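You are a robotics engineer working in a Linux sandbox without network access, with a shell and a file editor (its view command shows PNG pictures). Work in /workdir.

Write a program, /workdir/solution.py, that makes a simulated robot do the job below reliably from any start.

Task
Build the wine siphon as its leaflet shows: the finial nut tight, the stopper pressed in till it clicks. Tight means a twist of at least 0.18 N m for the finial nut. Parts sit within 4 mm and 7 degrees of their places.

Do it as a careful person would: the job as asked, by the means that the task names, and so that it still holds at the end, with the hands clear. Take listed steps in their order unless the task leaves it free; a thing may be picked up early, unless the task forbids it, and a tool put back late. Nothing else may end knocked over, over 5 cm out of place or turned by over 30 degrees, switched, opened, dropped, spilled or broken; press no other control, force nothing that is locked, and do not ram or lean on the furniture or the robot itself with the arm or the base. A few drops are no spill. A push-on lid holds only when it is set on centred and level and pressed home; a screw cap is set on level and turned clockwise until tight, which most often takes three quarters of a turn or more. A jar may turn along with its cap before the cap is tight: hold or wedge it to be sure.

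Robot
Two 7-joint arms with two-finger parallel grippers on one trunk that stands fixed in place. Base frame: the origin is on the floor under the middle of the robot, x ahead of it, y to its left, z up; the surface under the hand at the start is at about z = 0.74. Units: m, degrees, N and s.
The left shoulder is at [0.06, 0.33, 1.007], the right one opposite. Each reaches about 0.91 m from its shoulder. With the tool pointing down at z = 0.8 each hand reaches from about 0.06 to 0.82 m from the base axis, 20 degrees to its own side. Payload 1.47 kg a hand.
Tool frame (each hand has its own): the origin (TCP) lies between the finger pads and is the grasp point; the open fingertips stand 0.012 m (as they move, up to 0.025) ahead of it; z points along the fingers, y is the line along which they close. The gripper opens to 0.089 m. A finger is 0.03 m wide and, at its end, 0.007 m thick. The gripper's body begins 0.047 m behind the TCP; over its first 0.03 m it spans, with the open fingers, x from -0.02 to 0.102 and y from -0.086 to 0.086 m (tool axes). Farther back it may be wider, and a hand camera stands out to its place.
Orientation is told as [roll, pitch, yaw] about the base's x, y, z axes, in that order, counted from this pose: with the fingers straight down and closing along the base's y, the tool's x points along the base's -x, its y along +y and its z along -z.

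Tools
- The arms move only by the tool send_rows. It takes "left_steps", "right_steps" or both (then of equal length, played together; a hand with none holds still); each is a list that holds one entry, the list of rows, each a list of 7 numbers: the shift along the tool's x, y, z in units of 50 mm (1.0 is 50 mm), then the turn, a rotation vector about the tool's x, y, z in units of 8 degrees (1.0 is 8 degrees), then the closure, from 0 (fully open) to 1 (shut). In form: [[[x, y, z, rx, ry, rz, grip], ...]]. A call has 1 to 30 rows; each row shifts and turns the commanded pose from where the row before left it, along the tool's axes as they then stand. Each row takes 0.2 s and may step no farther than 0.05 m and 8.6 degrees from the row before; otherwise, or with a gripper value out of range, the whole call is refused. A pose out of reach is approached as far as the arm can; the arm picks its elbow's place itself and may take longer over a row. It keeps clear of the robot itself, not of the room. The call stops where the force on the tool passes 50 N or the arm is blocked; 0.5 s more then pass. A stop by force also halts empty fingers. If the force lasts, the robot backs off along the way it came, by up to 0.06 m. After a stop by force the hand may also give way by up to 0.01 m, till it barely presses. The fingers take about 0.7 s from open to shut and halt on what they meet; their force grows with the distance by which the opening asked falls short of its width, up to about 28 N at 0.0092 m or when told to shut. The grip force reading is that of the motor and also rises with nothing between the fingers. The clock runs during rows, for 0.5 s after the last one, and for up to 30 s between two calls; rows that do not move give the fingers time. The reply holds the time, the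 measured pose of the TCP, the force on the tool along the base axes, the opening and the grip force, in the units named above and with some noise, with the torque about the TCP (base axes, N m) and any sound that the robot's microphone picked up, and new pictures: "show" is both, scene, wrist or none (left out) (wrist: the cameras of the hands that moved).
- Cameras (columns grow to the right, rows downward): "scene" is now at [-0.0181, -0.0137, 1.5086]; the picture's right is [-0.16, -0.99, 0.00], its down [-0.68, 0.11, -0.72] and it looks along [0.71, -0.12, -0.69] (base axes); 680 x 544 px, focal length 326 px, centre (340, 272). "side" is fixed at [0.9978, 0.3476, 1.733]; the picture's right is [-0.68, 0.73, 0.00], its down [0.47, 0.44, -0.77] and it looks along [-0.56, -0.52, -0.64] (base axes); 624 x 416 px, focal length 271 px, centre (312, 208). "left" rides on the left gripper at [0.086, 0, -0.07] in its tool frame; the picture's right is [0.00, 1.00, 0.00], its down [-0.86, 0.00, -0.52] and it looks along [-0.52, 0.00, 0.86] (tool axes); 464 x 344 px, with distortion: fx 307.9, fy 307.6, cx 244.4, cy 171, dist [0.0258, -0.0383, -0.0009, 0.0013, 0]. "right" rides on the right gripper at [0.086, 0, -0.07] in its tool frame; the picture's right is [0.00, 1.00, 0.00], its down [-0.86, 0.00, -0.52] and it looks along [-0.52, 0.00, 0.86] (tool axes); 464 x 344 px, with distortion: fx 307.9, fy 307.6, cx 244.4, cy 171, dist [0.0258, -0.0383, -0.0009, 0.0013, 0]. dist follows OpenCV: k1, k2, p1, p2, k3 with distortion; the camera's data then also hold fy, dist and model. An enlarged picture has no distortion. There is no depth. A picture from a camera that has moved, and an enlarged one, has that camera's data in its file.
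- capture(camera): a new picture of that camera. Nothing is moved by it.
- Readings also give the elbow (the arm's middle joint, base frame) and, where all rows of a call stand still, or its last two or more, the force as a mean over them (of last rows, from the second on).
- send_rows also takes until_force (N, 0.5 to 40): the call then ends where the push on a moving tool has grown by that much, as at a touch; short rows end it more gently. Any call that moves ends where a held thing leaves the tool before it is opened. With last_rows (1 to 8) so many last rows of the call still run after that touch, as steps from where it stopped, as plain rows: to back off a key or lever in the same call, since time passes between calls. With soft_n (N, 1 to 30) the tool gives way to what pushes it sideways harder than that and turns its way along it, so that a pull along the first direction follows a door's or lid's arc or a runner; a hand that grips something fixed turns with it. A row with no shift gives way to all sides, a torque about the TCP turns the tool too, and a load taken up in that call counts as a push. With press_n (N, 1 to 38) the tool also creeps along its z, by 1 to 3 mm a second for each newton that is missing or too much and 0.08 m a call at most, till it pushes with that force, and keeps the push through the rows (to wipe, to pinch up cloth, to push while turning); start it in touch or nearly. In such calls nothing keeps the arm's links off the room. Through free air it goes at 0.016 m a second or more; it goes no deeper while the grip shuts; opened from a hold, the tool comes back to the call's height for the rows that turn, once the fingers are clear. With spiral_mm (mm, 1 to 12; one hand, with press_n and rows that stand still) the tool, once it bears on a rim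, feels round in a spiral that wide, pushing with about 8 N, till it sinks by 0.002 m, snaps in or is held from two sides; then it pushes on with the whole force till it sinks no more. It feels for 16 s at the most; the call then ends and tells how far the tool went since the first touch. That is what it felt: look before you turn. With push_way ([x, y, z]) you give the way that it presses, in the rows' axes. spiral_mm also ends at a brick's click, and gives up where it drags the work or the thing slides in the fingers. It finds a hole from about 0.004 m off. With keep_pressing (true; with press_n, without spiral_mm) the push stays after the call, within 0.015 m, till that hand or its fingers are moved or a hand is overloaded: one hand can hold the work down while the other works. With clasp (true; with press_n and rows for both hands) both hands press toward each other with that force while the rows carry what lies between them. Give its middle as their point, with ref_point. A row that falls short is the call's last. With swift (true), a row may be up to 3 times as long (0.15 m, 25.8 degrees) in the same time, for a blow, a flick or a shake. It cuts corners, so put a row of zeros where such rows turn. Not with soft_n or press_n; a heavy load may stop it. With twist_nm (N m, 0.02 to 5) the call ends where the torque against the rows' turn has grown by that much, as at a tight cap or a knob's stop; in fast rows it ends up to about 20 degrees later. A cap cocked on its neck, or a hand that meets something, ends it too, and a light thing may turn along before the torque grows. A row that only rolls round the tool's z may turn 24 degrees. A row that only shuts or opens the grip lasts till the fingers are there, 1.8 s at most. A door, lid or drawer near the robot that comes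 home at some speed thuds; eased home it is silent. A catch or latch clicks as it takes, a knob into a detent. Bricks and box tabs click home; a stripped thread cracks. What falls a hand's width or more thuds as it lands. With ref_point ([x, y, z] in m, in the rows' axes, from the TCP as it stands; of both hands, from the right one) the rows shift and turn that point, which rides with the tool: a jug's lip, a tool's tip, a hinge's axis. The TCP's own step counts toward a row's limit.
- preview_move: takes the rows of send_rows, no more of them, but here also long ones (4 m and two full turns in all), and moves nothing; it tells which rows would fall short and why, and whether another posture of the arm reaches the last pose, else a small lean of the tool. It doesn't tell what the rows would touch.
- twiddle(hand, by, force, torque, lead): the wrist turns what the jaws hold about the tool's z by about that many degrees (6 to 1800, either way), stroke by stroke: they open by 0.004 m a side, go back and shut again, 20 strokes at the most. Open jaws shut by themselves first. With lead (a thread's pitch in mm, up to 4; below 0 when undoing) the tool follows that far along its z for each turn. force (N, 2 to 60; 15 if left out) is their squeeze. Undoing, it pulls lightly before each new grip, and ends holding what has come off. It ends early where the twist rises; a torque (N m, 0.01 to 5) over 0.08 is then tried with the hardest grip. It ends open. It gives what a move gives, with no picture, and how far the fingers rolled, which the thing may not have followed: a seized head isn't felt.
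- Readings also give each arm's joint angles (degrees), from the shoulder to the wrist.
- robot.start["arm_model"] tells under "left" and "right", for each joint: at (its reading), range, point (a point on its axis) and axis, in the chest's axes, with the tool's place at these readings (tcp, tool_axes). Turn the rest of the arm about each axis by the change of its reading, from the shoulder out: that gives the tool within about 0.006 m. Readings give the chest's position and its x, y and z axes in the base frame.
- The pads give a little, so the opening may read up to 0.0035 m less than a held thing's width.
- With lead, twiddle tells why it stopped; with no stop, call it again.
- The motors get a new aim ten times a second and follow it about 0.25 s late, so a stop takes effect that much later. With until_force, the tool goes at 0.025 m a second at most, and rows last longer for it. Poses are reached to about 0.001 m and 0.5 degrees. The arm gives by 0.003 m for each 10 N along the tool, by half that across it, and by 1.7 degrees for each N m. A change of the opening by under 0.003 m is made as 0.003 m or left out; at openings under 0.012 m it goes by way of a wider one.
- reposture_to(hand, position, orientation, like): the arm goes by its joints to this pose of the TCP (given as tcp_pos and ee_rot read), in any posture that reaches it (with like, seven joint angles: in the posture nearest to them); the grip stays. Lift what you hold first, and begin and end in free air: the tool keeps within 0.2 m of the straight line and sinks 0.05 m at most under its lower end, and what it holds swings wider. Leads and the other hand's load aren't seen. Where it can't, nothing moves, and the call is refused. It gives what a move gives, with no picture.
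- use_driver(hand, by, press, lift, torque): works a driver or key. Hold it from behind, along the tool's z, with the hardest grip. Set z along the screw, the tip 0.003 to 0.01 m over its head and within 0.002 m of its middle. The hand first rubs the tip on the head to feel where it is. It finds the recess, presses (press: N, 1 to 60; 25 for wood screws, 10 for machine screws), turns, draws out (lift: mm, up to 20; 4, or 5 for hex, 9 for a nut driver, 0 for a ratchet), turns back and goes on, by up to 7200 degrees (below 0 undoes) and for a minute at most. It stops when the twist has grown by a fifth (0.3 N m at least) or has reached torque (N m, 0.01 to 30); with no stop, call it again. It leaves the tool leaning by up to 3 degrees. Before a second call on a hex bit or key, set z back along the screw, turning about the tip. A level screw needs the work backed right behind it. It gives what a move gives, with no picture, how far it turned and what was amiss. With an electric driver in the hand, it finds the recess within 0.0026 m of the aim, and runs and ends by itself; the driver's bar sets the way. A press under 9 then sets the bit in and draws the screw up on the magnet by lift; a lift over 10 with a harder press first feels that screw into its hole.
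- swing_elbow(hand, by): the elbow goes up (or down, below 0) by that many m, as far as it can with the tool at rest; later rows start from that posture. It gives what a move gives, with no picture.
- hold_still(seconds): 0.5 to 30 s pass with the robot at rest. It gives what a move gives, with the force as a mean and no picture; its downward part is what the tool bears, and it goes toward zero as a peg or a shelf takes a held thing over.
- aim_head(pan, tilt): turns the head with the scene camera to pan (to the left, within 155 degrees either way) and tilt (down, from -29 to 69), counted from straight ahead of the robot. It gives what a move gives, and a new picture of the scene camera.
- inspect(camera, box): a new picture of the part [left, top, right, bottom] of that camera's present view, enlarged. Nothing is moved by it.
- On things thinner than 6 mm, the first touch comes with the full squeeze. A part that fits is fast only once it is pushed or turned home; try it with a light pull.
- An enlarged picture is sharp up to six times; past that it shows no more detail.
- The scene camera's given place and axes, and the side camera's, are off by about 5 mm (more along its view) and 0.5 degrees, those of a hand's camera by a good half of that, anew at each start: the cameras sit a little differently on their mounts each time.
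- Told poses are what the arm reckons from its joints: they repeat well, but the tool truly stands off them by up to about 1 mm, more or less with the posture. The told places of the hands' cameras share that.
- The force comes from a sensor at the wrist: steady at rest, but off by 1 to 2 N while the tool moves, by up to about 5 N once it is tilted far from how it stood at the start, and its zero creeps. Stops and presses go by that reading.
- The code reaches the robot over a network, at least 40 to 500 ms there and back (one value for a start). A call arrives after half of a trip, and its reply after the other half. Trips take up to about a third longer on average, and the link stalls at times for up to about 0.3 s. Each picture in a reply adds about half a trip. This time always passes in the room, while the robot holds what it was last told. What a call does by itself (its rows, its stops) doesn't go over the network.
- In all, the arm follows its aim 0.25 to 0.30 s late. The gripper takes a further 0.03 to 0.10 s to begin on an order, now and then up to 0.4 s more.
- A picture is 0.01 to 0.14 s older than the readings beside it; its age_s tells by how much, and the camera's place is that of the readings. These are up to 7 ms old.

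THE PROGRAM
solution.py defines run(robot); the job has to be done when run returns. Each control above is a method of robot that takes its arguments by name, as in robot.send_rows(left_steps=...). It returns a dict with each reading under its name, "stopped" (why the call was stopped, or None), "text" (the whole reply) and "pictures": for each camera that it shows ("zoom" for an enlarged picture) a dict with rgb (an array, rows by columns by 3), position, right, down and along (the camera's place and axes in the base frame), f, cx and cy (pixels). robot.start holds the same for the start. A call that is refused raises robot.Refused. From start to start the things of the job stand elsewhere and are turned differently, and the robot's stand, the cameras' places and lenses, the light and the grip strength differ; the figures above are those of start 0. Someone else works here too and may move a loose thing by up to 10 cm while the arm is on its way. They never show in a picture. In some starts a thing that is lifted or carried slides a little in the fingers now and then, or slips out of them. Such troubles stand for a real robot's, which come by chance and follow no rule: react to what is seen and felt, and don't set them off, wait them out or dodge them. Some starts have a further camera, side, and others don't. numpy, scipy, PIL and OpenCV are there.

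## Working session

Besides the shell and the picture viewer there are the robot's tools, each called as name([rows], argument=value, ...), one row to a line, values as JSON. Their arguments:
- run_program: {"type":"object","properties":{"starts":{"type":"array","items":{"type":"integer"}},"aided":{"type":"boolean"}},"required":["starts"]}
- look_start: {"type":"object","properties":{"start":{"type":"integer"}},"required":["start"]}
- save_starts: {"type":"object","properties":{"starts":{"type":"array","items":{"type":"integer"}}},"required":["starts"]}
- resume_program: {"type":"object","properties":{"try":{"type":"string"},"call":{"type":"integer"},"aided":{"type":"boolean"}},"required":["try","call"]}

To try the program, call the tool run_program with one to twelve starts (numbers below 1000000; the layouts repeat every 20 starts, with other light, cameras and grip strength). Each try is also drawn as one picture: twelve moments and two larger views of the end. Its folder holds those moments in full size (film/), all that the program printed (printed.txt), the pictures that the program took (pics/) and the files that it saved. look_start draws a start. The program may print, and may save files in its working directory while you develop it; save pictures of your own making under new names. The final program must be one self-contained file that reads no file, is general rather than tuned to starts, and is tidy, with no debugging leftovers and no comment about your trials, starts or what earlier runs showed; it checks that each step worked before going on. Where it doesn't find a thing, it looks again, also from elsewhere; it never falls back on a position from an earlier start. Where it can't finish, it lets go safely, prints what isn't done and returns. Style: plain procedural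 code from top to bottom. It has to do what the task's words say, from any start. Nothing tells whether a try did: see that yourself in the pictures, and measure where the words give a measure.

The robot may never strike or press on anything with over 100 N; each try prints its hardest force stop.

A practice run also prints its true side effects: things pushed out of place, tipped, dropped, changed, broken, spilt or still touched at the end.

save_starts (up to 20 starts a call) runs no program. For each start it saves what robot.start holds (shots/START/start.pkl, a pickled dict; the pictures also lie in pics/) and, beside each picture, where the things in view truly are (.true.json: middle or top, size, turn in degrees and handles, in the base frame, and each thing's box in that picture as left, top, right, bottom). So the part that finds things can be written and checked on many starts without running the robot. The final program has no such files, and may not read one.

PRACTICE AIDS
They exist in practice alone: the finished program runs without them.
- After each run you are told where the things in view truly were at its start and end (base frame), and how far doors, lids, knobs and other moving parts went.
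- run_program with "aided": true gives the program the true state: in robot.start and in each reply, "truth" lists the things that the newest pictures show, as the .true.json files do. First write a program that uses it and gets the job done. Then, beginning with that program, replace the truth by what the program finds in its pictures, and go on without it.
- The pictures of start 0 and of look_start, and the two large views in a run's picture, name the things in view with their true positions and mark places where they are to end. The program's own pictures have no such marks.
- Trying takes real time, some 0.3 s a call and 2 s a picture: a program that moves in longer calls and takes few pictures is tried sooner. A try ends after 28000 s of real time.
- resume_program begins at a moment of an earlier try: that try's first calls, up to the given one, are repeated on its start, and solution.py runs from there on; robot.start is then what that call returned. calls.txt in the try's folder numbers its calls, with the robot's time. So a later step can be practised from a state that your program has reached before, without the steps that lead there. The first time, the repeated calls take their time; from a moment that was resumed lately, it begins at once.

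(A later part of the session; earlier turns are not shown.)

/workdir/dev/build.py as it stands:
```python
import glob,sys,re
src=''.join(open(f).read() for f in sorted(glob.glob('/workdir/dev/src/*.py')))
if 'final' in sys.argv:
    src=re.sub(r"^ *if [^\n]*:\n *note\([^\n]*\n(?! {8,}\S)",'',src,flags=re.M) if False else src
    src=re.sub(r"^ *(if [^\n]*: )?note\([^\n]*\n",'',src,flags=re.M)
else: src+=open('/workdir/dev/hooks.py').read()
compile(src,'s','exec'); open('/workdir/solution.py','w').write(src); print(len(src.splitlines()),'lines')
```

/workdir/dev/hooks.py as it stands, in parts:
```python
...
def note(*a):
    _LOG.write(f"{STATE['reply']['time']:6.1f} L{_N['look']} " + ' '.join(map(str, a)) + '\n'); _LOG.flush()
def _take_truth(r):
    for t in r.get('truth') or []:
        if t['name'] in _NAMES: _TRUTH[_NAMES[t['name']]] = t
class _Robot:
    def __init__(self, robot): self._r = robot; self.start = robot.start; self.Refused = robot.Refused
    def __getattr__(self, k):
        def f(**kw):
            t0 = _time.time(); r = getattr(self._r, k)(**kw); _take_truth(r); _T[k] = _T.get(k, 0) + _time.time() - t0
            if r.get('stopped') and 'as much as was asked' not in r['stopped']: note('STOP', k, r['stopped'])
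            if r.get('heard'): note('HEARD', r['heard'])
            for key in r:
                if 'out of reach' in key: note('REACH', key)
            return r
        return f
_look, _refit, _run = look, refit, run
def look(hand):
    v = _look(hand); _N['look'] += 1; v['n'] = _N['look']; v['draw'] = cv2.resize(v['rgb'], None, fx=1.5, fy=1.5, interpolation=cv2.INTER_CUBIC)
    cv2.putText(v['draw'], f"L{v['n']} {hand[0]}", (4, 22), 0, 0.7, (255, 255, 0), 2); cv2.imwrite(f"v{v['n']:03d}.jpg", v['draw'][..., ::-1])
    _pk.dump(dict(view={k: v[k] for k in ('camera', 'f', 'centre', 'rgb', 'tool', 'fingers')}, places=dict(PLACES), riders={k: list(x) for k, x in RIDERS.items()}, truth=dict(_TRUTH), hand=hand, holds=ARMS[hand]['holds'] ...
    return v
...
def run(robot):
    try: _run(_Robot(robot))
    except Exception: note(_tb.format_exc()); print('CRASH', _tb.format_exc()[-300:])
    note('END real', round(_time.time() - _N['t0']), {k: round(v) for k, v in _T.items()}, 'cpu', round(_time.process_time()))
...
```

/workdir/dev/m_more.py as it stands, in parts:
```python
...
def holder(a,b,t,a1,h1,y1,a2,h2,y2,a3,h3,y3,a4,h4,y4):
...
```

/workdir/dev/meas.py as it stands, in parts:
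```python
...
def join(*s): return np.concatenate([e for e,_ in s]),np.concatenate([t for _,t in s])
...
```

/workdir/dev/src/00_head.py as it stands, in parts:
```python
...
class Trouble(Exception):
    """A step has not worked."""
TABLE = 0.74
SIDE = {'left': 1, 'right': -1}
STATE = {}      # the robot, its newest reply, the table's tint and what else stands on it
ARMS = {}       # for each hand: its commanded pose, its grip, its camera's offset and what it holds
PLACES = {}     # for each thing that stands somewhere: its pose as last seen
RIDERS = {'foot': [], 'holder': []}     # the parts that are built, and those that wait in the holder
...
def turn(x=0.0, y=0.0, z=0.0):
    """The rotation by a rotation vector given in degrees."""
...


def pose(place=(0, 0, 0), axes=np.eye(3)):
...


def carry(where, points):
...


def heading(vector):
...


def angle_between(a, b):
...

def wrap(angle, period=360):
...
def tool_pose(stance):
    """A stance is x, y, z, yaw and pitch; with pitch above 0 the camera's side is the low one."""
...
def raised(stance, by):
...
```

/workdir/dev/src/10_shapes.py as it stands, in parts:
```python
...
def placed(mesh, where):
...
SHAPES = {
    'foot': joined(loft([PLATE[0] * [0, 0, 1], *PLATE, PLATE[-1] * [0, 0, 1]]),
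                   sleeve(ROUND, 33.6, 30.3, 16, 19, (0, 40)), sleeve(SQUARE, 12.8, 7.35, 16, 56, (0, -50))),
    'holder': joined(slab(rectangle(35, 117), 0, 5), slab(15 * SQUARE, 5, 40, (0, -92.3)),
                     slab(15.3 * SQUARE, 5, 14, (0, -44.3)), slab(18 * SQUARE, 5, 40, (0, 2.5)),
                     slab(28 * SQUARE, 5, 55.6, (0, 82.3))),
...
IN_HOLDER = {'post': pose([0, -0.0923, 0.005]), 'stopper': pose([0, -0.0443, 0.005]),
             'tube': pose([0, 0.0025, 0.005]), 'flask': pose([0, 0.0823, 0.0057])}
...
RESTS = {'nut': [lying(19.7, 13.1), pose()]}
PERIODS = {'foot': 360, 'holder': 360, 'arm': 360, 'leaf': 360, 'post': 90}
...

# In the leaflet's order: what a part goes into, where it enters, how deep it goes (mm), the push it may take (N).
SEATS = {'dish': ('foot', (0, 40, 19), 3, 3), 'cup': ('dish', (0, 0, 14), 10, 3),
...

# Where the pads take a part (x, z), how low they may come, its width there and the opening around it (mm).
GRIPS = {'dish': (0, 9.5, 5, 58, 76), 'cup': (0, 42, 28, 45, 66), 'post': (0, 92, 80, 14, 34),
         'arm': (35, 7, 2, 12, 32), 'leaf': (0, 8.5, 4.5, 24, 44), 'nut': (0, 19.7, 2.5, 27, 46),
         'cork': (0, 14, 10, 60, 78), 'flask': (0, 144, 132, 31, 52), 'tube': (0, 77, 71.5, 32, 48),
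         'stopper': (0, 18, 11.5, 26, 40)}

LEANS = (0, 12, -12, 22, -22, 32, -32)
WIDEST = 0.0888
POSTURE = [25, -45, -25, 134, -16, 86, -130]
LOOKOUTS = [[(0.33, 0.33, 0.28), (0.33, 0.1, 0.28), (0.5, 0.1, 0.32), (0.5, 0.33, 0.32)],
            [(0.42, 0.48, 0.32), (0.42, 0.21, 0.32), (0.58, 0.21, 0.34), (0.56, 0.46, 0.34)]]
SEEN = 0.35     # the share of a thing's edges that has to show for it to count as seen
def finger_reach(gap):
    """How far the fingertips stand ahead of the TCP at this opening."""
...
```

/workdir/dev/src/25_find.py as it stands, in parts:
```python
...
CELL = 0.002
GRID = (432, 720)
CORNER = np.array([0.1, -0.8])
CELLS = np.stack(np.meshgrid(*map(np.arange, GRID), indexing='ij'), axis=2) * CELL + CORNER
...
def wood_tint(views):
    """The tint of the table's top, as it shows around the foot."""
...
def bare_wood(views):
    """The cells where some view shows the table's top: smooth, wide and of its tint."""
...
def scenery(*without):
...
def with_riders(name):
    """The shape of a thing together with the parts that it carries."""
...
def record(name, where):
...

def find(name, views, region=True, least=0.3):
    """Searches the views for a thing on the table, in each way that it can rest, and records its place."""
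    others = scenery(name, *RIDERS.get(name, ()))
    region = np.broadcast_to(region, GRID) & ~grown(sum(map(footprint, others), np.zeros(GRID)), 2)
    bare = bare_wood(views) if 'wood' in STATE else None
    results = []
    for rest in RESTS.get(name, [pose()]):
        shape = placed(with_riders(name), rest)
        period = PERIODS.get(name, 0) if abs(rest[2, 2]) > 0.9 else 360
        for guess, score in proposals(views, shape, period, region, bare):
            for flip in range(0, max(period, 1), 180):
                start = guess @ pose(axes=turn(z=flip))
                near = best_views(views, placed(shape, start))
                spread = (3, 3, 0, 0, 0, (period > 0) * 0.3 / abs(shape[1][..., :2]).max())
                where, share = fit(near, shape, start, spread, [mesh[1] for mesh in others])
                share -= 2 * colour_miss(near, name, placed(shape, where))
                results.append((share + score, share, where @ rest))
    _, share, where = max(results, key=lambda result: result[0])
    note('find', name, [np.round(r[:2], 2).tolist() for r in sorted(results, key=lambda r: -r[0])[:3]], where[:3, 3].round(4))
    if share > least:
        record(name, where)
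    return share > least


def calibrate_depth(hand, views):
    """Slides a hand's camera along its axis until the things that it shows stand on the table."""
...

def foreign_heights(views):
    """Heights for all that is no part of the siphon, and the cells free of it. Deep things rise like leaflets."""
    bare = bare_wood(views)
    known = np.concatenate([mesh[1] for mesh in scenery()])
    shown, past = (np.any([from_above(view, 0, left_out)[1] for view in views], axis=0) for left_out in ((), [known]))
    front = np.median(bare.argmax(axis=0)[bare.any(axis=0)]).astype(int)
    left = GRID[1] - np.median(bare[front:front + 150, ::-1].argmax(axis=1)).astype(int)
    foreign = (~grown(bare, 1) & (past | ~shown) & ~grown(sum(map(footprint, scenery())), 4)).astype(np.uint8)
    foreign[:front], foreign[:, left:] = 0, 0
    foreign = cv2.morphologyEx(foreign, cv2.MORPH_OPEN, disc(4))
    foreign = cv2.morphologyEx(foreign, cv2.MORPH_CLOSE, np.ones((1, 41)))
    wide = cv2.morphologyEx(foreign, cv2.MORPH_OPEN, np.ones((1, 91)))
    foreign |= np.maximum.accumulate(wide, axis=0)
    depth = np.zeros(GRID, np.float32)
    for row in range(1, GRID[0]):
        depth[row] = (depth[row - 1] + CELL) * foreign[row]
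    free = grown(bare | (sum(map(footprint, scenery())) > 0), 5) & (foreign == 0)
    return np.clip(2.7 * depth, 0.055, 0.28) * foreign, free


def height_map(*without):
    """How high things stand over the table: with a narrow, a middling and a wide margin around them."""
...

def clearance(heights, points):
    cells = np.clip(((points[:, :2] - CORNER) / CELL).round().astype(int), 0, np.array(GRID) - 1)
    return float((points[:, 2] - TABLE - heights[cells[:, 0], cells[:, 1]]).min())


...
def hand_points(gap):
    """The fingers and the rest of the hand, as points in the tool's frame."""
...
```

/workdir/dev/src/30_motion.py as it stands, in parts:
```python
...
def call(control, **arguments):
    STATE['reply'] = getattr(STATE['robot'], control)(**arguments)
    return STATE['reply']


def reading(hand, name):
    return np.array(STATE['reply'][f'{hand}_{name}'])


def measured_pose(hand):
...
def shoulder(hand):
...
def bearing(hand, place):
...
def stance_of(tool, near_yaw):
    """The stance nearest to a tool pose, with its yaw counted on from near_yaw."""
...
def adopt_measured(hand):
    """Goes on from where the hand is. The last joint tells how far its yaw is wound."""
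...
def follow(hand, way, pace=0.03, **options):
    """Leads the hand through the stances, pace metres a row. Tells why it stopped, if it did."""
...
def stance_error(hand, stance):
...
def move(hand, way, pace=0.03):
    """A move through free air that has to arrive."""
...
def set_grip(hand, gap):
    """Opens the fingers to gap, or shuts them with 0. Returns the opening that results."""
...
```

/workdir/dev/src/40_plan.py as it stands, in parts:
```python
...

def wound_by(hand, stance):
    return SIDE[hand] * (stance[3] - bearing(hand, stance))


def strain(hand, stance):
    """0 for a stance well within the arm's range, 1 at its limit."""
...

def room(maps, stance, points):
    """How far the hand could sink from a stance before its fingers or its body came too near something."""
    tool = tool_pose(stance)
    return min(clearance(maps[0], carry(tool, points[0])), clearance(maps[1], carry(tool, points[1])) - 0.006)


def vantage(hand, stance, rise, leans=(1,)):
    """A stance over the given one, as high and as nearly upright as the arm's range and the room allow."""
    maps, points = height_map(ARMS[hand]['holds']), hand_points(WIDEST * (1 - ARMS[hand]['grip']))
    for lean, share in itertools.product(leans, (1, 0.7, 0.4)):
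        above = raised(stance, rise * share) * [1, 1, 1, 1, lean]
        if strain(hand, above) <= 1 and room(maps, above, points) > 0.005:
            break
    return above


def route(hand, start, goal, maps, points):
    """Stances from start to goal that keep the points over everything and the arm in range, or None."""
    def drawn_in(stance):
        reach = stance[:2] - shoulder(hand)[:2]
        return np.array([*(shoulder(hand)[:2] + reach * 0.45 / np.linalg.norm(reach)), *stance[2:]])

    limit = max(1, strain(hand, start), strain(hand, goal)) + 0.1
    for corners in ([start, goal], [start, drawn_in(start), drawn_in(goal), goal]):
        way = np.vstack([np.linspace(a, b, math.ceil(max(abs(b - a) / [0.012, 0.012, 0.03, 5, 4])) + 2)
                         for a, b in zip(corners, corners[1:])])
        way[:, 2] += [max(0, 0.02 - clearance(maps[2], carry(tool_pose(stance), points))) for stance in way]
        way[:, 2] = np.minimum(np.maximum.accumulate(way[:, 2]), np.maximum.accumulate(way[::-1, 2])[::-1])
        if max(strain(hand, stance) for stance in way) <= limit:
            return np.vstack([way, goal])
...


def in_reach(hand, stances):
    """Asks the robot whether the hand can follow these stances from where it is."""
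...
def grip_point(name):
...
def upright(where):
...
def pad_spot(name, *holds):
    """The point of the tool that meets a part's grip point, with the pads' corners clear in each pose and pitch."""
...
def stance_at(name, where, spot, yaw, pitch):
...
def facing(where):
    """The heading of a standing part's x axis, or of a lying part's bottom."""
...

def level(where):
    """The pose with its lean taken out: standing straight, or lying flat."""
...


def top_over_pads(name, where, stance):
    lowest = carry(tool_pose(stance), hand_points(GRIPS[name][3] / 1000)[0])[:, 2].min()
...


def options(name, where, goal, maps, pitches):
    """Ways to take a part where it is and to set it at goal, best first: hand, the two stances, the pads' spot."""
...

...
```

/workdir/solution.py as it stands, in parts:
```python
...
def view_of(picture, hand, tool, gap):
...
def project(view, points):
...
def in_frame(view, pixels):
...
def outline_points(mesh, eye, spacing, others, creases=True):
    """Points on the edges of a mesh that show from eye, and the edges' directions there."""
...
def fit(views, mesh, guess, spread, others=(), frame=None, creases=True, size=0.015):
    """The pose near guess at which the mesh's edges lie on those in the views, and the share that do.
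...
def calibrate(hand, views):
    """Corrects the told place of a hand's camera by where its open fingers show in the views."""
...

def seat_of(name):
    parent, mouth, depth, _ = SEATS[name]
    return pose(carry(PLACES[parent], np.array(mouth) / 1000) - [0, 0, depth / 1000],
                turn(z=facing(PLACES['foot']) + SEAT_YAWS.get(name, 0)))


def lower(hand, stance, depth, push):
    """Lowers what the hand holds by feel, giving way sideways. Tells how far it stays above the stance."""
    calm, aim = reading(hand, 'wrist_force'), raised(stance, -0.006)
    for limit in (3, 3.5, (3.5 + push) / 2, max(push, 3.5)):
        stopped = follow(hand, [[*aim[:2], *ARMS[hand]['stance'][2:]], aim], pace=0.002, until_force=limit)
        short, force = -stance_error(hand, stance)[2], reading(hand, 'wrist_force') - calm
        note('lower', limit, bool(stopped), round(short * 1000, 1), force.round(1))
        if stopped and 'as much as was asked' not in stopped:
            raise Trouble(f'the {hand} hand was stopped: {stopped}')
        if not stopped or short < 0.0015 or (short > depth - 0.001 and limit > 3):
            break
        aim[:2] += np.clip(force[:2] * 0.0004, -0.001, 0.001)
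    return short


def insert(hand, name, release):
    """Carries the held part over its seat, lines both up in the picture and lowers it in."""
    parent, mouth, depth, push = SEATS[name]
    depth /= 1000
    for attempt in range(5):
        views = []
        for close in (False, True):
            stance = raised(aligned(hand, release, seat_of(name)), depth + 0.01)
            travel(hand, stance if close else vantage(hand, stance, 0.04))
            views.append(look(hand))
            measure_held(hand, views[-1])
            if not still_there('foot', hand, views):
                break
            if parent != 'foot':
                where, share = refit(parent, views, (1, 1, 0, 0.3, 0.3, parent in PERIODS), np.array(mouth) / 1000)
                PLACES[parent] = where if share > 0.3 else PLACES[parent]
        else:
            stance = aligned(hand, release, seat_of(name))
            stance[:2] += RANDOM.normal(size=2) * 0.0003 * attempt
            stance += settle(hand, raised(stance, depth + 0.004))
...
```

```bash
cd /workdir/dev; python3 - <<'E'
p='src/00_head.py'; s=open(p).read()
open(p,'w').write(s)

p='src/10_shapes.py'; s=open(p).read()
a=s.index("# In the leaflet's order"); b=s.index("# Where the pads take")
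s=s[:a]+'''# In the leaflet's order: what a part goes into, where it enters, how deep it goes, how far above that it may
# come to rest in the fingers (all in mm) and the push that it may take (N). The arm's weight leans the post a little.
SEATS = {'dish': ('foot', (0, 40, 19), 3, 1.4, 3), 'cup': ('dish', (0, 0, 14), 10, 2.8, 3),
         'post': ('foot', (0, -50, 56), 40, 3.5, 10), 'arm': ('foot', (0, -49.7, 151), 34, 3.5, 10),
         'leaf': ('foot', (0, -48.7, 151), 22, 5.6, 8), 'nut': ('foot', (0, -48.6, 151), 3.5, 2.2, 3),
         'cork': ('arm', (90, 0, 12), 8, 2.5, 3), 'flask': ('cork', (0, 0, 18), 50, 3.5, 6),
         'tube': ('flask', (0, 0, 154), 70, 3.5, 6), 'stopper': ('tube', (0, 0, 82), 7.3, 2.5, 6)}
SEAT_YAWS = {'arm': 90, 'leaf': -90}
DROOPS = {'arm': pose([0, 0, 0.001], turn(y=4.2)), 'leaf': pose([0, 0, 0.004], turn(y=13))}    # until the nut is tight
MAY_LEAN = {'dish': 2.4, 'arm': 9, 'leaf': 20}
THREAD = 0.0062

'''+s[b:]
s=s.replace("'post': (0, 92, 80, 14, 34)","'post': (0, 92, 60, 14, 34)")
s=s.replace("LEANS = (0, 12, -12, 22, -22, 32, -32)\n","")
open(p,'w').write(s)

p='src/30_motion.py'; s=open(p).read()
s=s.replace('''    STATE['reply'] = getattr(STATE['robot'], control)(**arguments)
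    return STATE['reply']
''','''    try:
        STATE['reply'] = getattr(STATE['robot'], control)(**arguments)
    except STATE['robot'].Refused as refusal:
        raise Trouble(f'{control} was refused: {refusal}') from None
    STATE['heard'] += str(STATE['reply'].get('heard') or '')
    return STATE['reply']
''')
open(p,'w').write(s)

p='src/25_find.py'; s=open(p).read()
s=s.replace('''def find(name, views, region=True, least=0.3):
    """Searches the views for a thing on the table, in each way that it can rest, and records its place."""
''','''def find(name, views, bare, region=True, least=0.3):
    """Searches the views for a thing on the table, in each way that it can rest, and records its place."""
''').replace("    bare = bare_wood(views) if 'wood' in STATE else None\n","")
s=s.replace('''    if share > least:
        record(name, where)
''','''    if share > least:
        record(name, where)
        unlist(name)
''')
s=s.replace('''def find(name,''','''def unlist(name):
    for riders in RIDERS.values():
        riders[:] = [part for part in riders if part != name]


def find(name,''')
s=s.replace('''def foreign_heights(views):''','''def foreign_heights(views, bare):''').replace('''leaflets."""
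    bare = bare_wood(views)
''','''leaflets."""
''')
s=s.replace('''def clearance(heights, points):
    cells = np.clip(((points[:, :2] - CORNER) / CELL).round().astype(int), 0, np.array(GRID) - 1)
    return float((points[:, 2] - TABLE - heights[cells[:, 0], cells[:, 1]]).min())
''','''def cells_under(points):
    return tuple(np.clip(((points[:, :2] - CORNER) / CELL).round().astype(int), 0, np.array(GRID) - 1).T)


def clearance(heights, points):
    return float((points[:, 2] - TABLE - heights[cells_under(points)]).min())
''')
open(p,'w').write(s)

p='src/40_plan.py'; s=open(p).read()
a=s.index("def room("); b=s.index("def vantage(")
s=s[:a]+'''def forearm_points(hand, tool):
    """Points under the wrist and under all ways that the forearm may take from there."""
    wrist = carry(tool, [0, 0, -0.247])
    back = shoulder(hand) - wrist
    inward = back - back @ tool[:3, 2] * tool[:3, 2]
    return carry(pose(wrist + 0.076 * inward / np.linalg.norm(inward), turn(z=heading(back))), FOREARM)


def room(hand, stance, maps, points):
    """How far the hand could sink from a stance before its fingers, its body or the forearm came too near something."""
    tool = tool_pose(stance)
    return min(clearance(maps[0], carry(tool, points[0])), clearance(maps[1], carry(tool, points[1])) - 0.006,
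               clearance(maps[2], forearm_points(hand, tool)))


'''+s[b:]
s=s.replace("def wound_by(","""FOREARM = np.array([(along, across, 0.17 * along - 0.06) for along in np.arange(-0.03, 0.28, 0.03)
                    for across in np.arange(-0.12, 0.13, 0.03) if abs(across) < 0.035 + 0.35 * max(along, 0)])


def wound_by(""")
s=s.replace("room(maps, above, points)","room(hand, above, maps, points)").replace("room(maps, stance, points)","room(hand, stance, maps, points)")
s=s.replace('''    limit = max(1, strain(hand, start)''','''    def lacking(stance):
        tool = tool_pose(stance)
        return max(0, 0.02 - clearance(maps[2], np.vstack([carry(tool, points), forearm_points(hand, tool)])))

    limit = max(1, strain(hand, start)''')
s=s.replace("[max(0, 0.02 - clearance(maps[2], carry(tool_pose(stance), points))) for stance in way]","[lacking(stance) for stance in way]")
a=s.index("def level("); b=s.index("def top_over_pads(")
s=s[:a]+s[b:]
a=s.index("def options(")
s=s[:a]+'''def seat_of(name):
    parent, mouth, depth = SEATS[name][:3]
    base = PLACES[parent] if parent == 'foot' or parent in RIDERS['foot'] else seat_of(parent)
    return pose(carry(base, np.array(mouth) / 1000) - [0, 0, depth / 1000],
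                turn(z=facing(PLACES['foot']) + SEAT_YAWS.get(name, 0)))


def rate(hand, stance, maps, points, rise, stroke=0):
    """Winds a stance into the wrist's range and tells how awkward it is, with room to rise and to turn."""
    stance[3] += SIDE[hand] * (wrap(wound_by(hand, stance) - 157) + 157 - wound_by(hand, stance))
    effort = max(strain(hand, stance - [0, 0, 0, stroke, 0]), strain(hand, raised(stance, rise)))
    if effort > 1 or room(hand, stance, maps, points) < 0:
        return math.inf, stance
    tight = clearance(maps[2], carry(tool_pose(stance), points[1])) < 0.015
    return effort ** 2 + 0.5 * tight + abs(wound_by(hand, stance) - 60) / 600, stance


def options(name, where, goal, maps):
    """Ways to take a part where it is and to set it at goal, best first: cost, hand, both stances, the pads' spot."""
    points = hand_points(GRIPS[name][4] / 1000)
    tipping, seating = upright(goal) and not upright(where), goal[2, 3] > TABLE + 0.015 and upright(goal)
    screwing = name == 'nut' and seating
    pitches = (0,) if screwing else (35, -55, 45, -45, 55, -35) if tipping else (0, 12, -12, 22, -22, 32, -32, 44, -44)
    step = {'arm': 180, 'leaf': 90, 'post': 90}.get(name, 15) if upright(where) else 180
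    spins = range(0, 360, PERIODS.get(name, 15)) if upright(goal) else [0]
    rise = seating * SEATS[name][2] / 1000 + 0.03
    found = []
    for hand, pitch in itertools.product(SIDE, pitches):
        ends = {}
        for offset in range(0, 360, step):
            end_pitch = pitch + tipping * (90 if offset else -90)
            spot = pad_spot(name, (where, pitch), (goal, end_pitch)) if abs(end_pitch) <= 56 else None
            if spot is None:
                continue
            first, grasp = rate(hand, stance_at(name, where, spot, facing(where) + offset, pitch), maps, points, 0.07)
            first += abs(pitch) / 30 + sum(0.3 + 0.3 * (abs(yaw - grasp[3]) < 40)
                                           for tried, yaw in STATE['failed'] if tried == hand)
            for turned in ((offset + spin) % 360 for spin in spins if first < math.inf):
                if turned not in ends:
                    release = stance_at(name, goal, spot, facing(goal) + turned, end_pitch)
                    ends[turned] = rate(hand, release, maps, points, rise, 100 * screwing)
                second, release = ends[turned]
                if second < math.inf:
                    found.append((first + second + abs(release[3] - grasp[3]) / 600, hand, grasp, release, spot))
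    return sorted(found, key=lambda option: option[0])


'''
open(p,'w').write(s)
E
cat > src/50_steps.py <<'E'
# ---------------------------------------------------------------- looking around

def look(hand):
    rows, columns = STATE['robot'].start['pictures'][hand]['rgb'].shape[:2]
    picture = STATE['robot'].inspect(camera=hand, box=[0, 0, columns, rows])['pictures']['zoom']
    tool = measured_pose(hand)
    if ARMS[hand]['holds']:
        PLACES[ARMS[hand]['holds']] = tool @ ARMS[hand]['held']
    return view_of(picture, hand, tool, float(reading(hand, 'finger_gap')))


def lookout(hand, x, y, z):
    side = SIDE[hand]
    return np.array([x, y, z, side * max(0, side * bearing(hand, [x, y, z]) + 25), 0])


def travel(hand, goal):
    """Takes the hand, with what it holds, over everything to a stance."""
    arm = ARMS[hand]
    start = arm['stance']
    if 'foreign' not in STATE or np.all(abs(goal - start) < [0.012, 0.012, 1, 8, 5]):
        high = max(goal[2], start[2])
        way = np.array([raised(start, high - start[2]), raised(goal, high - goal[2]), goal])
    else:
        points = [*hand_points(float(reading(hand, 'finger_gap'))), *hand_points(WIDEST * (1 - arm['grip']))]
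        if arm['holds']:
            points.append(carry(arm['held'], SHAPES[arm['holds']][0][:, 0]))
        way = route(hand, start, goal, height_map(arm['holds']), np.vstack(points))
    if way is None:
        raise Trouble(f'the {hand} hand finds no way to {np.round(goal, 3)}')
    if way[0, 2] > start[2] + 0.02:
        move(hand, way[0], pace=0.01 if arm['holds'] else 0.03)
    move(hand, way, pace=0.02 if arm['holds'] else 0.03)


def park(hand):
    """Takes the hand to its own side, high over the table, with the arm in its usual posture."""
    goal = lookout(hand, 0.33, 0.42 * SIDE[hand], TABLE + 0.32)
    if abs(ARMS[hand]['stance'] - goal).max() < 0.01:
        return
    if 'foreign' not in STATE:
        goal[3] += 360 * round((ARMS[hand]['stance'][3] - goal[3]) / 360)
    travel(hand, goal)
    if abs(reading(hand, 'joint angles') - POSTURE).max() > 35:
        note('reposture', hand, reading(hand, 'joint angles'))
        call('reposture_to', hand=hand, position=goal[:3].tolist(), orientation=[0, 0, wrap(goal[3])], like=POSTURE)
        adopt_measured(hand)


def overview(spots):
    """Pictures of the table from these spots of either hand."""
    views = {hand: [] for hand in SIDE}
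    for hand in SIDE:
        ARMS[hand]['grip'] = 0.0
        park(hand)
    for hand, side in SIDE.items():
        for x, y, height in spots:
            travel(hand, lookout(hand, x, y * side, TABLE + height))
            views[hand].append(look(hand))
        park(hand)
        if not PLACES:
            calibrate(hand, views[hand])
    return views['left'] + views['right']


def survey():
    """Finds the foot, the holder and the loose parts, and what else is in the way."""
    views, spare, bare = overview(LOOKOUTS[0]), LOOKOUTS[1:], None
    for name in ('foot', 'holder', 'cork', 'arm', 'cup', 'leaf', 'dish', 'nut'):
        if name == 'holder':
            STATE['wood'] = wood_tint(views)
            bare = bare_wood(views)
            PLACES.update(IN_HOLDER, holder=pose())
            RIDERS['holder'] += IN_HOLDER
        while not find(name, views, bare):
            if not spare:
                raise Trouble(f'the {name} is not to be seen')
            views += overview(spare.pop(0))
            bare = None if bare is None else bare_wood(views)
    for hand in SIDE:
        calibrate_depth(hand, views)
    STATE['foreign'], STATE['free'] = foreign_heights(views, bare)


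def search(name, hand, views=()):
    """Finds a thing anew: in the views at hand, then from over its last place, then all over the table."""
    last = PLACES[name][:3, 3]
    near = np.linalg.norm(CELLS - last[:2], axis=2) < 0.14
    if views and find(name, views, bare_wood(views), near, 0.55):
        return
    views = []
    for back in (0.0, 0.08):
        reach = last[:2] - shoulder(hand)[:2]
        spot = last[:2] - reach / np.linalg.norm(reach) * max(back, np.linalg.norm(reach) - 0.58 + back)
        goal = lookout(hand, *spot, TABLE + 0.28)
        if ARMS[hand]['holds']:
            goal[2:] = goal[2] + 0.06, *ARMS[hand]['stance'][3:]
        else:
            ARMS[hand]['grip'] = 0.0
        travel(hand, goal)
        views.append(look(hand))
        if find(name, views, bare_wood(views), near, 0.48):
            return
    for spots in () if ARMS[hand]['holds'] else LOOKOUTS:
        views += overview(spots)
        if find(name, views, bare_wood(views), STATE['free'], 0.4):
            return
    raise Trouble(f'the {name} is not to be seen')


def refit(name, views, spread, about=(0, 0, 0), axes=np.eye(3)):
    """Measures a thing near its recorded place, turning it about a point of its own. Gives its pose and the share."""
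    others = [mesh[1] for mesh in scenery(name, *RIDERS.get(name, ()))]
    where, share = fit(views, with_riders(name), PLACES[name], spread, others, pose(carry(PLACES[name], about), axes))
    note('refit', name, round(share, 2), ((carry(where, about) - carry(PLACES[name], about)) * 1000).round(1), Rotation.from_matrix(where[:3, :3] @ PLACES[name][:3, :3].T).as_rotvec(degrees=True).round(1))
    return where, share


def adjust(name, views, spread, about=(0, 0, 0)):
    """Corrects the place of a part that rests in another thing. Tells whether it showed there."""
    where, share = refit(name, views, spread, about)
    if share > SEEN:
        PLACES[name] = where
    return share > SEEN


def still_there(name, hand, views):
    """Updates the place of a thing on the table. If the last view should show it and doesn't, it is searched for."""
    outline, _ = outline_points(placed(SHAPES[name], PLACES[name]), views[-1]['camera'][:3, 3], 0.003, [])
    if name in RIDERS and in_frame(views[-1], project(views[-1], outline)).mean() < 0.3:
        return True
    keyed = name in PERIODS or not upright(PLACES[name])
    spread = np.array([3, 3, 0, 0, 0, keyed * 0.25 / abs(SHAPES[name][1]).max()])
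    about = grip_point(name) if name in GRIPS else (0, 0, 0)
    where, share = refit(name, views[-1:], spread, about)
    if share < SEEN:
        search(name, hand, views[-1:])
        return False
    if len(views) > 1:
        joint, joint_share = refit(name, views, spread / 2, about)
        where = joint if joint_share > 0.8 * share else where
    record(name, where)
    return True


# ---------------------------------------------------------------- taking a part

def settle(hand, stance):
    """Brings the hand exactly to a stance nearby. Gives the offset that its aim needs for that."""
    offset = np.zeros(5)
    for _ in range(4):
        move(hand, stance + offset, pace=0.01)
        error = stance_error(hand, stance)
        if np.linalg.norm(error[:2]) < 0.0005:
            break
        offset += error * [1, 1, 0, 0, 0]
    return offset


def choose(name, goal):
    """The best way to move a part to goal that the arm can follow, with the other hand out of the way."""
    maps = height_map(name)
    points = np.vstack(hand_points(GRIPS[name][4] / 1000))
    rise = (goal[2, 3] > TABLE + 0.015) * SEATS[name][2] / 1000 + 0.015
    for _, hand, grasp, release, spot in options(name, PLACES[name], goal, maps)[:40]:
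        load = carry(np.linalg.inv(tool_pose(grasp)) @ PLACES[name], SHAPES[name][0][:, 0])
        there = route(hand, ARMS[hand]['stance'], grasp, maps, points)
        onward = route(hand, grasp, raised(release, rise), maps, np.vstack([points, load]))
        if there is not None and onward is not None:
            park('left' if hand == 'right' else 'right')
            if in_reach(hand, np.vstack([there, onward, release])):
                STATE['plan'] = hand, grasp[3]
                note('plan', name, hand, grasp.round(3), release.round(3), (spot * 1000).round(1))
                return hand, grasp, release, spot
    return None


def holding(hand, name):
    return abs(reading(hand, 'finger_gap') - GRIPS[name][3] / 1000) < 0.004


def approach(name, hand, grasp, spot):
    """Looks at a part from above and from close by. Gives the stance that grips it, or None if it has moved."""
    planned = PLACES[name]
    base = 'holder' if name in RIDERS['holder'] else 'foot' if upright(planned) and planned[2, 3] > TABLE + 0.01 else None
    hover = top_over_pads(name, planned, grasp) + 0.012
    ARMS[hand]['grip'] = 1 - GRIPS[name][4] / 1000 / WIDEST
    stance, views = grasp, []
    for close in (False, True):
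        travel(hand, raised(stance, hover) if close else vantage(hand, raised(stance, hover), 0.06, (0, 0.5, 1)))
        views.append(look(hand))
        if not still_there(base or name, hand, views):
            return None
        if base and not adjust(name, views, (0.7, 0.7, 0, 0.3, 0.3, name in PERIODS), grip_point(name)) and close:
            search(name, hand, views[-1:])
            return None
        turned = wrap(facing(PLACES[name]) - facing(planned))
        stance = stance_at(name, PLACES[name], spot, grasp[3] + turned, grasp[4])
        if np.linalg.norm(stance[:2] - grasp[:2]) > 0.012 or abs(turned) > 15:
            return None
    return stance + settle(hand, raised(stance, hover))


def take(name, hand, grasp, spot):
    """Grips a part. Tells whether it was still where planned."""
    arm = ARMS[hand]
    stance = approach(name, hand, grasp, spot)
    if stance is None:
        return False
    for limit in (4, 5):
        if not follow(hand, raised(stance, -0.0006), pace=0.004, until_force=limit):
            break
    if stance_error(hand, stance)[2] < -0.0025:
        raise Trouble(f'the hand touched something on its way to the {name}')
    if arm['stance'][2] > stance[2] + 0.0001:
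        move(hand, raised(arm['stance'], 0.001))
    gap = set_grip(hand, 0)
    note('gripped', name, gap, (stance_error(hand, stance) * [1000, 1000, 1000, 1, 1]).round(1), reading(hand, 'joint angles').round(), reading(hand, 'elbow').round(2))
    if not holding(hand, name):
        raise Trouble(f'the fingers closed to {gap * 1000:.0f} mm on the {name}')
    # The pads centre the part and turn its axis into their plane.
    axes = tool_pose(stance)[:3, :3].T @ PLACES[name][:3, :3]
    held = pose(axes=Rotation.align_vectors([axes[:, 2] * [1, 0, 1]], [axes[:, 2]])[0].as_matrix() @ axes)
    middle = carry(np.linalg.inv(measured_pose(hand)) @ PLACES[name], grip_point(name))
    held[:3, 3] = middle * [1, 0, 1] - carry(held, grip_point(name))
    arm.update(holds=name, held=held, taken=held, origin=(stance, PLACES[name], name in RIDERS['holder']))
    unlist(name)
    return True


def measure_held(hand, view):
    """Updates how the part sits in the fingers, where it may have slid."""
    arm = ARMS[hand]
    name = arm['holds']
    if not holding(hand, name):
        raise Trouble(f'the {name} has left the fingers')
    PLACES[name] = view['tool'] @ arm['taken']
    where, share = refit(name, [view], (0.4, 0.3, 0.4, 0.5, 1, 0.5), grip_point(name), view['tool'][:3, :3])
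    for spread in ((2, 0.5, 4, 1.5, 7, 1.5), (3, 0.5, 8, 1.5, 16, 1.5)):
        if share < 0.75:
            slid, slid_share = refit(name, [view], spread, grip_point(name), view['tool'][:3, :3])
            if slid_share > share + 0.1: note('SLID', name)
            if slid_share > share + 0.1:
                where, share, arm['taken'] = slid, slid_share, np.linalg.inv(view['tool']) @ slid
    if share < 0.25:
        raise Trouble(f'the {name} does not show in the fingers')
    PLACES[name], arm['held'] = where, np.linalg.inv(view['tool']) @ where


# ---------------------------------------------------------------- setting a part down

def aligned(hand, near, goal):
    """The stance near a planned one that puts what the hand holds at goal."""
    name, held = ARMS[hand]['holds'], ARMS[hand]['held']
    pitch = math.degrees(math.atan2(-held[0, 2], -held[2, 2])) + (0 if upright(goal) else 90)
    stance = np.array([0, 0, 0, near[3], near[4] + wrap(pitch - near[4], 180)])
    if name in PERIODS and upright(goal):
        stance[3] += wrap(facing(goal) - facing(tool_pose(stance) @ held), PERIODS[name])
    stance[:3] = goal[:3, 3] - (tool_pose(stance) @ held)[:3, 3]
    return stance


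def lower(hand, stance, depth, slack, push):
    """Lowers the hand by feel from just over a mouth, giving way sideways. Tells how far it stays above the stance."""
    aim = raised(stance + settle(hand, raised(stance, max(depth, slack) + 0.004)), -0.006)
    calm = reading(hand, 'wrist_force')
    for limit in (3, 3.5, (3.5 + push) / 2, max(push, 3.5)):
        stopped = follow(hand, [[*aim[:2], *ARMS[hand]['stance'][2:]], aim], pace=0.002, until_force=limit)
        short, force = -stance_error(hand, stance)[2], reading(hand, 'wrist_force') - calm
        note('lower', limit, bool(stopped), round(short * 1000, 1), force.round(1))
        if stopped and 'as much as was asked' not in stopped:
            raise Trouble(f'the {hand} hand was stopped: {stopped}')
        if not stopped or short < slack / 2 or (short > depth - 0.001 and limit > 3):
            break
        aim[:2] += np.clip(force[:2] * 0.0005, -0.001, 0.001)
    return short


def line_up(hand, name, release):
    """Carries the held part over its seat and measures both. Gives the stance that seats it, or None."""
    parent, mouth, depth = SEATS[name][:3]
    views = []
    for close in (False, True):
        stance = raised(aligned(hand, release, seat_of(name)), depth / 1000 + 0.011)
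        travel(hand, stance if close else vantage(hand, stance, 0.04))
        views.append(look(hand))
        measure_held(hand, views[-1])
        if not still_there('foot', hand, views):
            return None
        if parent != 'foot':
            adjust(parent, views, (1, 1, 0, 0.3, 0.3, parent in PERIODS), np.array(mouth) / 1000)
    stance = aligned(hand, release, seat_of(name))
    if name == 'nut' and (abs(stance[4]) > 3.5 or np.linalg.norm(stance[:2] - seat_of(name)[:2, 3]) > 0.0025):
        raise Trouble('the nut has slid off the middle of the fingers')
    return stance


def insert(hand, name, release):
    """Lowers the held part into its seat. Where it lands on the rim, it is measured anew and tried all around."""
    depth, slack, push = np.array(SEATS[name][2:]) / [1000, 1000, 1]
    for radius, count in ((0, 1), (0, 1), (0.0014, 5), (0.0026, 7)):
        stance = line_up(hand, name, release)
        for angle in np.arange(count) * 2 * math.pi / count if stance is not None else ():
            note('insert', name)
            short = lower(hand, stance + [radius * math.cos(angle), radius * math.sin(angle), 0, 0, 0], depth, slack, push)
            if -0.005 < short < slack:
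                return
            move(hand, raised(ARMS[hand]['stance'], max(depth - short, 0) + 0.005), pace=0.005)
    raise Trouble(f'the {name} does not go into its place')


def let_go(hand):
    """Opens the fingers a little and lifts them straight up, clear of what they held."""
    arm = ARMS[hand]
    name, arm['holds'] = arm['holds'], None
    PLACES[name] = measured_pose(hand) @ arm['held']
    set_grip(hand, GRIPS[name][4] / 1000)
    move(hand, raised(arm['stance'], top_over_pads(name, PLACES[name], arm['stance']) + 0.03), pace=0.01)


def set_down(hand, release, goal, depth=0.0):
    """Sets what the hand holds on the table, or that deep into the holder."""
    name = ARMS[hand]['holds']
    travel(hand, raised(aligned(hand, release, goal), depth + 0.025))
    measure_held(hand, look(hand))
    lower(hand, aligned(hand, release, goal), depth, 0.005, 5)
    let_go(hand)
    PLACES[name] = goal


def free_places(name, rest):
    """Poses for a part on bare table, the best first: roomy, near the part and away from the foot."""
    clear = STATE['free'] & (height_map(name)[0] <= 0)
    margins = cv2.distanceTransform(clear.astype(np.uint8), cv2.DIST_L2, 5) * CELL
    from_part, from_foot = (np.linalg.norm(CELLS - PLACES[thing][:2, 3], axis=2) for thing in (name, 'foot'))
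    merit = 4 * np.minimum(margins, 0.08) + 2 * np.minimum(from_foot, 0.24) - from_part - CELLS[..., 0]
    merit[margins < 0.03] = -math.inf
    shape = placed(SHAPES[name], rest)
    centred = pose(-shape[0][:, 0].mean(axis=0) * [1, 1, 0])
    for _ in range(8):
        spot = CELLS[np.unravel_index(merit.argmax(), GRID)]
        merit[np.linalg.norm(CELLS - spot, axis=2) < 0.06] = -math.inf
        for yaw in range(0, 360, 30) if name in PERIODS or not upright(rest) else [0]:
            where = pose([*spot, TABLE], turn(z=yaw)) @ centred
            if margins[cells_under(carry(where, shape[0][:, 0]))].min() > 0.018:
                yield where @ rest


def relay(name):
    """Moves a part on the table so that it can go on to its seat. A lying part is stood up, or laid so that it can be."""
    maps = height_map(name)
    for rest in [pose()] if upright(PLACES[name]) else [pose(), RESTS[name][0]]:
        ranked = []
        for rank, goal in enumerate(free_places(name, rest)):
            onward = options(name, goal, seat_of(name) if upright(rest) else pose([*goal[:2, 3], TABLE]), maps)
            ranked += [(onward[0][0] + 0.005 * rank, rank, goal)] if onward else []
        for _, _, goal in sorted(ranked)[:30]:
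            plan = choose(name, goal)
            if plan:
                hand, grasp, release, spot = plan
                if take(name, hand, grasp, spot):
                    set_down(hand, release, goal)
                return
    raise Trouble(f'no hand can take the {name}')


# ---------------------------------------------------------------- making parts fast

def screw(hand):
    """Turns the nut that the hand holds on the stud until it is tight."""
    arm = ARMS[hand]
    start, rolled = np.array([*PLACES['nut'][:2, 3], *arm['stance'][2:4], 0]), 0
    for _ in range(8):
        reply = call('twiddle', hand=hand, by=540, lead=1.0, torque=0.26)
        stopped, rolled = reply['stopped'] or '', rolled + reply['fingers rolled']
        STATE['turns'] += reply['fingers rolled'] / 360
        if 'torque asked for' in stopped and STATE['turns'] < 3:
            call('twiddle', hand=hand, by=-360 * (STATE['turns'] + 1), lead=-1.0)
            stopped = 'it jams, with nothing to clamp yet'
        arm['grip'] = 1.0 if holding(hand, 'nut') else 1 - float(reading(hand, 'finger_gap')) / WIDEST
        adopt_measured(hand)
        note('twiddle', rolled, stopped, ((arm['stance'] - start) * [1000, 1000, 1000, 1, 1]).round(1))
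        if 'nothing' in stopped:
            raise Trouble(f'the nut does not run on its thread: {stopped}')
        if 'torque asked for' in stopped:
            arm['held'] = np.linalg.inv(measured_pose(hand)) @ pose([0, 0, -THREAD]) @ seat_of('nut')
            return True
        move(hand, raised(start, -min(rolled / 360000, THREAD)), pace=0.002)
    return False


def clicked():
    return 'snap' in STATE['heard'] or 'click' in STATE['heard']


def press(hand):
    """Pushes straight down in small steps until the stopper clicks, and takes the push off again."""
    calm, start = reading(hand, 'wrist_force'), stance_of(measured_pose(hand), ARMS[hand]['stance'][3])
    for _ in range(30):
        drift = stance_error(hand, start)
        if clicked() or reading(hand, 'wrist_force')[2] - calm[2] > 33 or drift[2] > 0.005:
            break
        if follow(hand, raised(ARMS[hand]['stance'], -0.0013) + drift * [0.7, 0.7, 0, 0, 0], pace=0.0015):
            break
    note('press', (reading(hand, 'wrist_force') - calm).round(1), (stance_error(hand, start) * [1000, 1000, 1000, 1, 1]).round(1), clicked())
    move(hand, stance_of(measured_pose(hand), start[3]), pace=0.002)
    return clicked()


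def press_with_tips(hand):
    """Presses the stopper home with the shut fingertips."""
    yaw, pitch = ARMS[hand]['stance'][3:]
    set_grip(hand, 0)
    tip = tool_pose([0, 0, 0, yaw, pitch])[:3, :3] @ [np.clip(pitch / 500, -0.014, 0.014), 0, finger_reach(0)]
    lower(hand, np.array([*(carry(PLACES['stopper'], [0, 0, 0.025]) - tip), yaw, pitch]), 0, 0.005, 3)
    press(hand)
    move(hand, raised(ARMS[hand]['stance'], 0.04), pace=0.01)
    set_grip(hand, GRIPS['stopper'][4] / 1000)
    return clicked()


# ---------------------------------------------------------------- the steps of the leaflet

def in_seat(name):
    where, seat = PLACES[name], seat_of(name)
    off = (where[:3, 3] - seat[:3, 3]) * 1000
    return (np.linalg.norm(off[:2]) < 3.6 and -10 < off[2] < SEATS[name][3] + 1
            and angle_between(where[:3, 2], seat[:3, 2]) < MAY_LEAN.get(name, 4.5)
            and abs(wrap(facing(where) - facing(seat), PERIODS.get(name, 1))) < 6)


def shows_at_seat(name, hand, sunk=0.0):
    """Measures a part that should rest in its seat, from a second side if it seems not to. Tells whether it shows."""
    expected = pose([0, 0, -sunk]) @ seat_of(name) @ DROOPS.get(name, pose())
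    keyed, loose = 3 * (name in PERIODS), 2 * (name in DROOPS)
    views = [look(hand)]
    while True:
        PLACES[name] = expected
        near, share = refit(name, views, (1, 1, 0.2 + loose / 3, 0.7 + loose, 0.7 + loose, keyed))
        far, far_share = refit(name, views, (2, 2, 5, 5, 5, keyed))
        PLACES[name] = far if far_share > share + 0.06 else near
        note('sits', name, round(max(share, far_share), 2), ((PLACES[name] - expected)[:3, 3] * 1000).round(1), round(angle_between(PLACES[name][:3, 2], [0, 0, 1]), 1), in_seat(name))
        if in_seat(name) and share > 0.48:
            PLACES[name] = near
            return True
        if len(views) > 1:
            return max(share, far_share) > 0.45
        sides = [raised(ARMS[hand]['stance'], 0.02) + [0, 0, 0, by, 0] for by in (40, -40, 20, -20)]
        travel(hand, min(sides, key=lambda stance: max(0.7, strain(hand, stance))))
        views.append(look(hand))


def back_to_origin(name, hand):
    """Counts a part as being where it was taken from. That is checked before it is taken again."""
    _, PLACES[name], from_holder = ARMS[hand]['origin']
    RIDERS['holder'] += [name] * from_holder


def clear_hand(hand):
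    """Puts back what the hand still holds. An empty hand is opened and lifted clear."""
    arm = ARMS[hand]
    name = arm['holds']
    if name and holding(hand, name):
        grasp, where, from_holder = arm['origin']
        set_down(hand, grasp, where, 0.052 * from_holder)
    else:
        arm['holds'] = None
        set_grip(hand, min(WIDEST, max(reading(hand, 'finger_gap') + 0.015, 0.04)))
        move(hand, vantage(hand, arm['stance'], 0.06), pace=0.01)
        if not name or (np.linalg.norm(arm['stance'][:2] - seat_of(name)[:2, 3]) < 0.05 and shows_at_seat(name, hand)):
            return
    back_to_origin(name, hand)


def stand_up(name):
    """One try at standing a lying part on the table. Tells whether it stands."""
    if not upright(PLACES[name]):
        relay(name)
    return upright(PLACES[name])


def add_part(name):
    """One try at a step of the leaflet. Tells whether the part is fast in its place afterwards."""
    if in_seat(name) and name not in ('nut', 'stopper'):
        return True
    plan = choose(name, seat_of(name))
    if not plan:
        relay(name)
        return False
    hand, grasp, release, spot = plan
    if not take(name, hand, grasp, spot):
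        return False
    if not in_seat(name):
        insert(hand, name, release)
        PLACES[name] = measured_pose(hand) @ ARMS[hand]['held']
        STATE.update(turns=0, heard='')
    fast = screw(hand) if name == 'nut' else press(hand) if name == 'stopper' else True
    let_go(hand)
    if not shows_at_seat(name, hand, THREAD * (name == 'nut' and fast)):
        back_to_origin(name, hand)
        return False
    if name == 'stopper' and in_seat(name) and not fast:
        fast = press_with_tips(hand) and shows_at_seat(name, hand)
    return fast and in_seat(name)


def persist(step, name):
    """Tries a step until it has worked, clearing the hand after each mishap. Tells whether it has."""
    STATE['failed'], mishap = [], False
    for _ in range(9):
        try:
            if mishap:
                clear_hand(STATE['plan'][0])
            mishap = False
            if step(name):
                return True
        except Trouble as trouble:
            print(f'Trying again, as {trouble}.')
            note('TROUBLE', name, trouble)
            STATE['failed'].append(STATE['plan'])
            mishap = True
    return False


def build():
    survey()
    persist(stand_up, 'nut')
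    for name in SEATS:
        if not persist(add_part, name):
            raise Trouble(f'the {name} could not be set in its place')
        RIDERS['foot'].append(name)
        if name == 'nut':
            PLACES.update({part: seat_of(part) for part in DROOPS})


def run(robot):
    STATE.update(robot=robot, reply=robot.start, plan=('right', 0), heard='', turns=0)
    for hand in SIDE:
        ARMS[hand] = dict(grip=0.0, mount=pose(), holds=None)
        adopt_measured(hand)
    try:
        build()
    except Trouble as trouble:
        print(f'Giving up, as {trouble}.')
    for hand in sorted(SIDE, key=lambda hand: hand != STATE['plan'][0]):
        for _ in range(3):
            try:
                if ARMS[hand]['holds']:
                    clear_hand(hand)
                park(hand)
                break
            except Trouble as trouble:
                print(f'While clearing the {hand} hand, {trouble}.')
    missing = [name for name in SEATS if name not in RIDERS['foot']]
    print('Not done: ' + ', '.join(missing) + '.' if missing else 'The siphon is built.')
E
python3 - <<'E'
p='/workdir/dev/hooks.py'; s=open(p).read()
s=s.replace("            t0 = _time.time(); r = getattr","            if STATE['reply']['time'] > 1500: raise RuntimeError('too long')\n            t0 = _time.time(); r = getattr")
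s=s.replace("_LOG.flush()\n","_LOG.flush()\n    if a[0] == 'TROUBLE':\n        _N['tr'] = _N.get('tr', 0) + 1\n        if _N['tr'] > 3: raise RuntimeError('too many troubles')\n",1)
s=s.replace("print('CRASH', _tb.format_exc()[-300:])","print('CRASH', _tb.format_exc()[-80:])")
s=s.replace("_look, _refit, _run = look, refit, run","_look, _refit, _run = look, refit, run\n_print = print\ndef print(*a):\n    note('PRINT', *a)\n    if not str(a[0]).startswith('Trying'): _print(*a)")
open(p,'w').write(s)
E
python3 build.py; python3 -m pyflakes ../solution.py 2>&1 | head
```

```text
1516 lines
python3.13: No module named pyflakes
```

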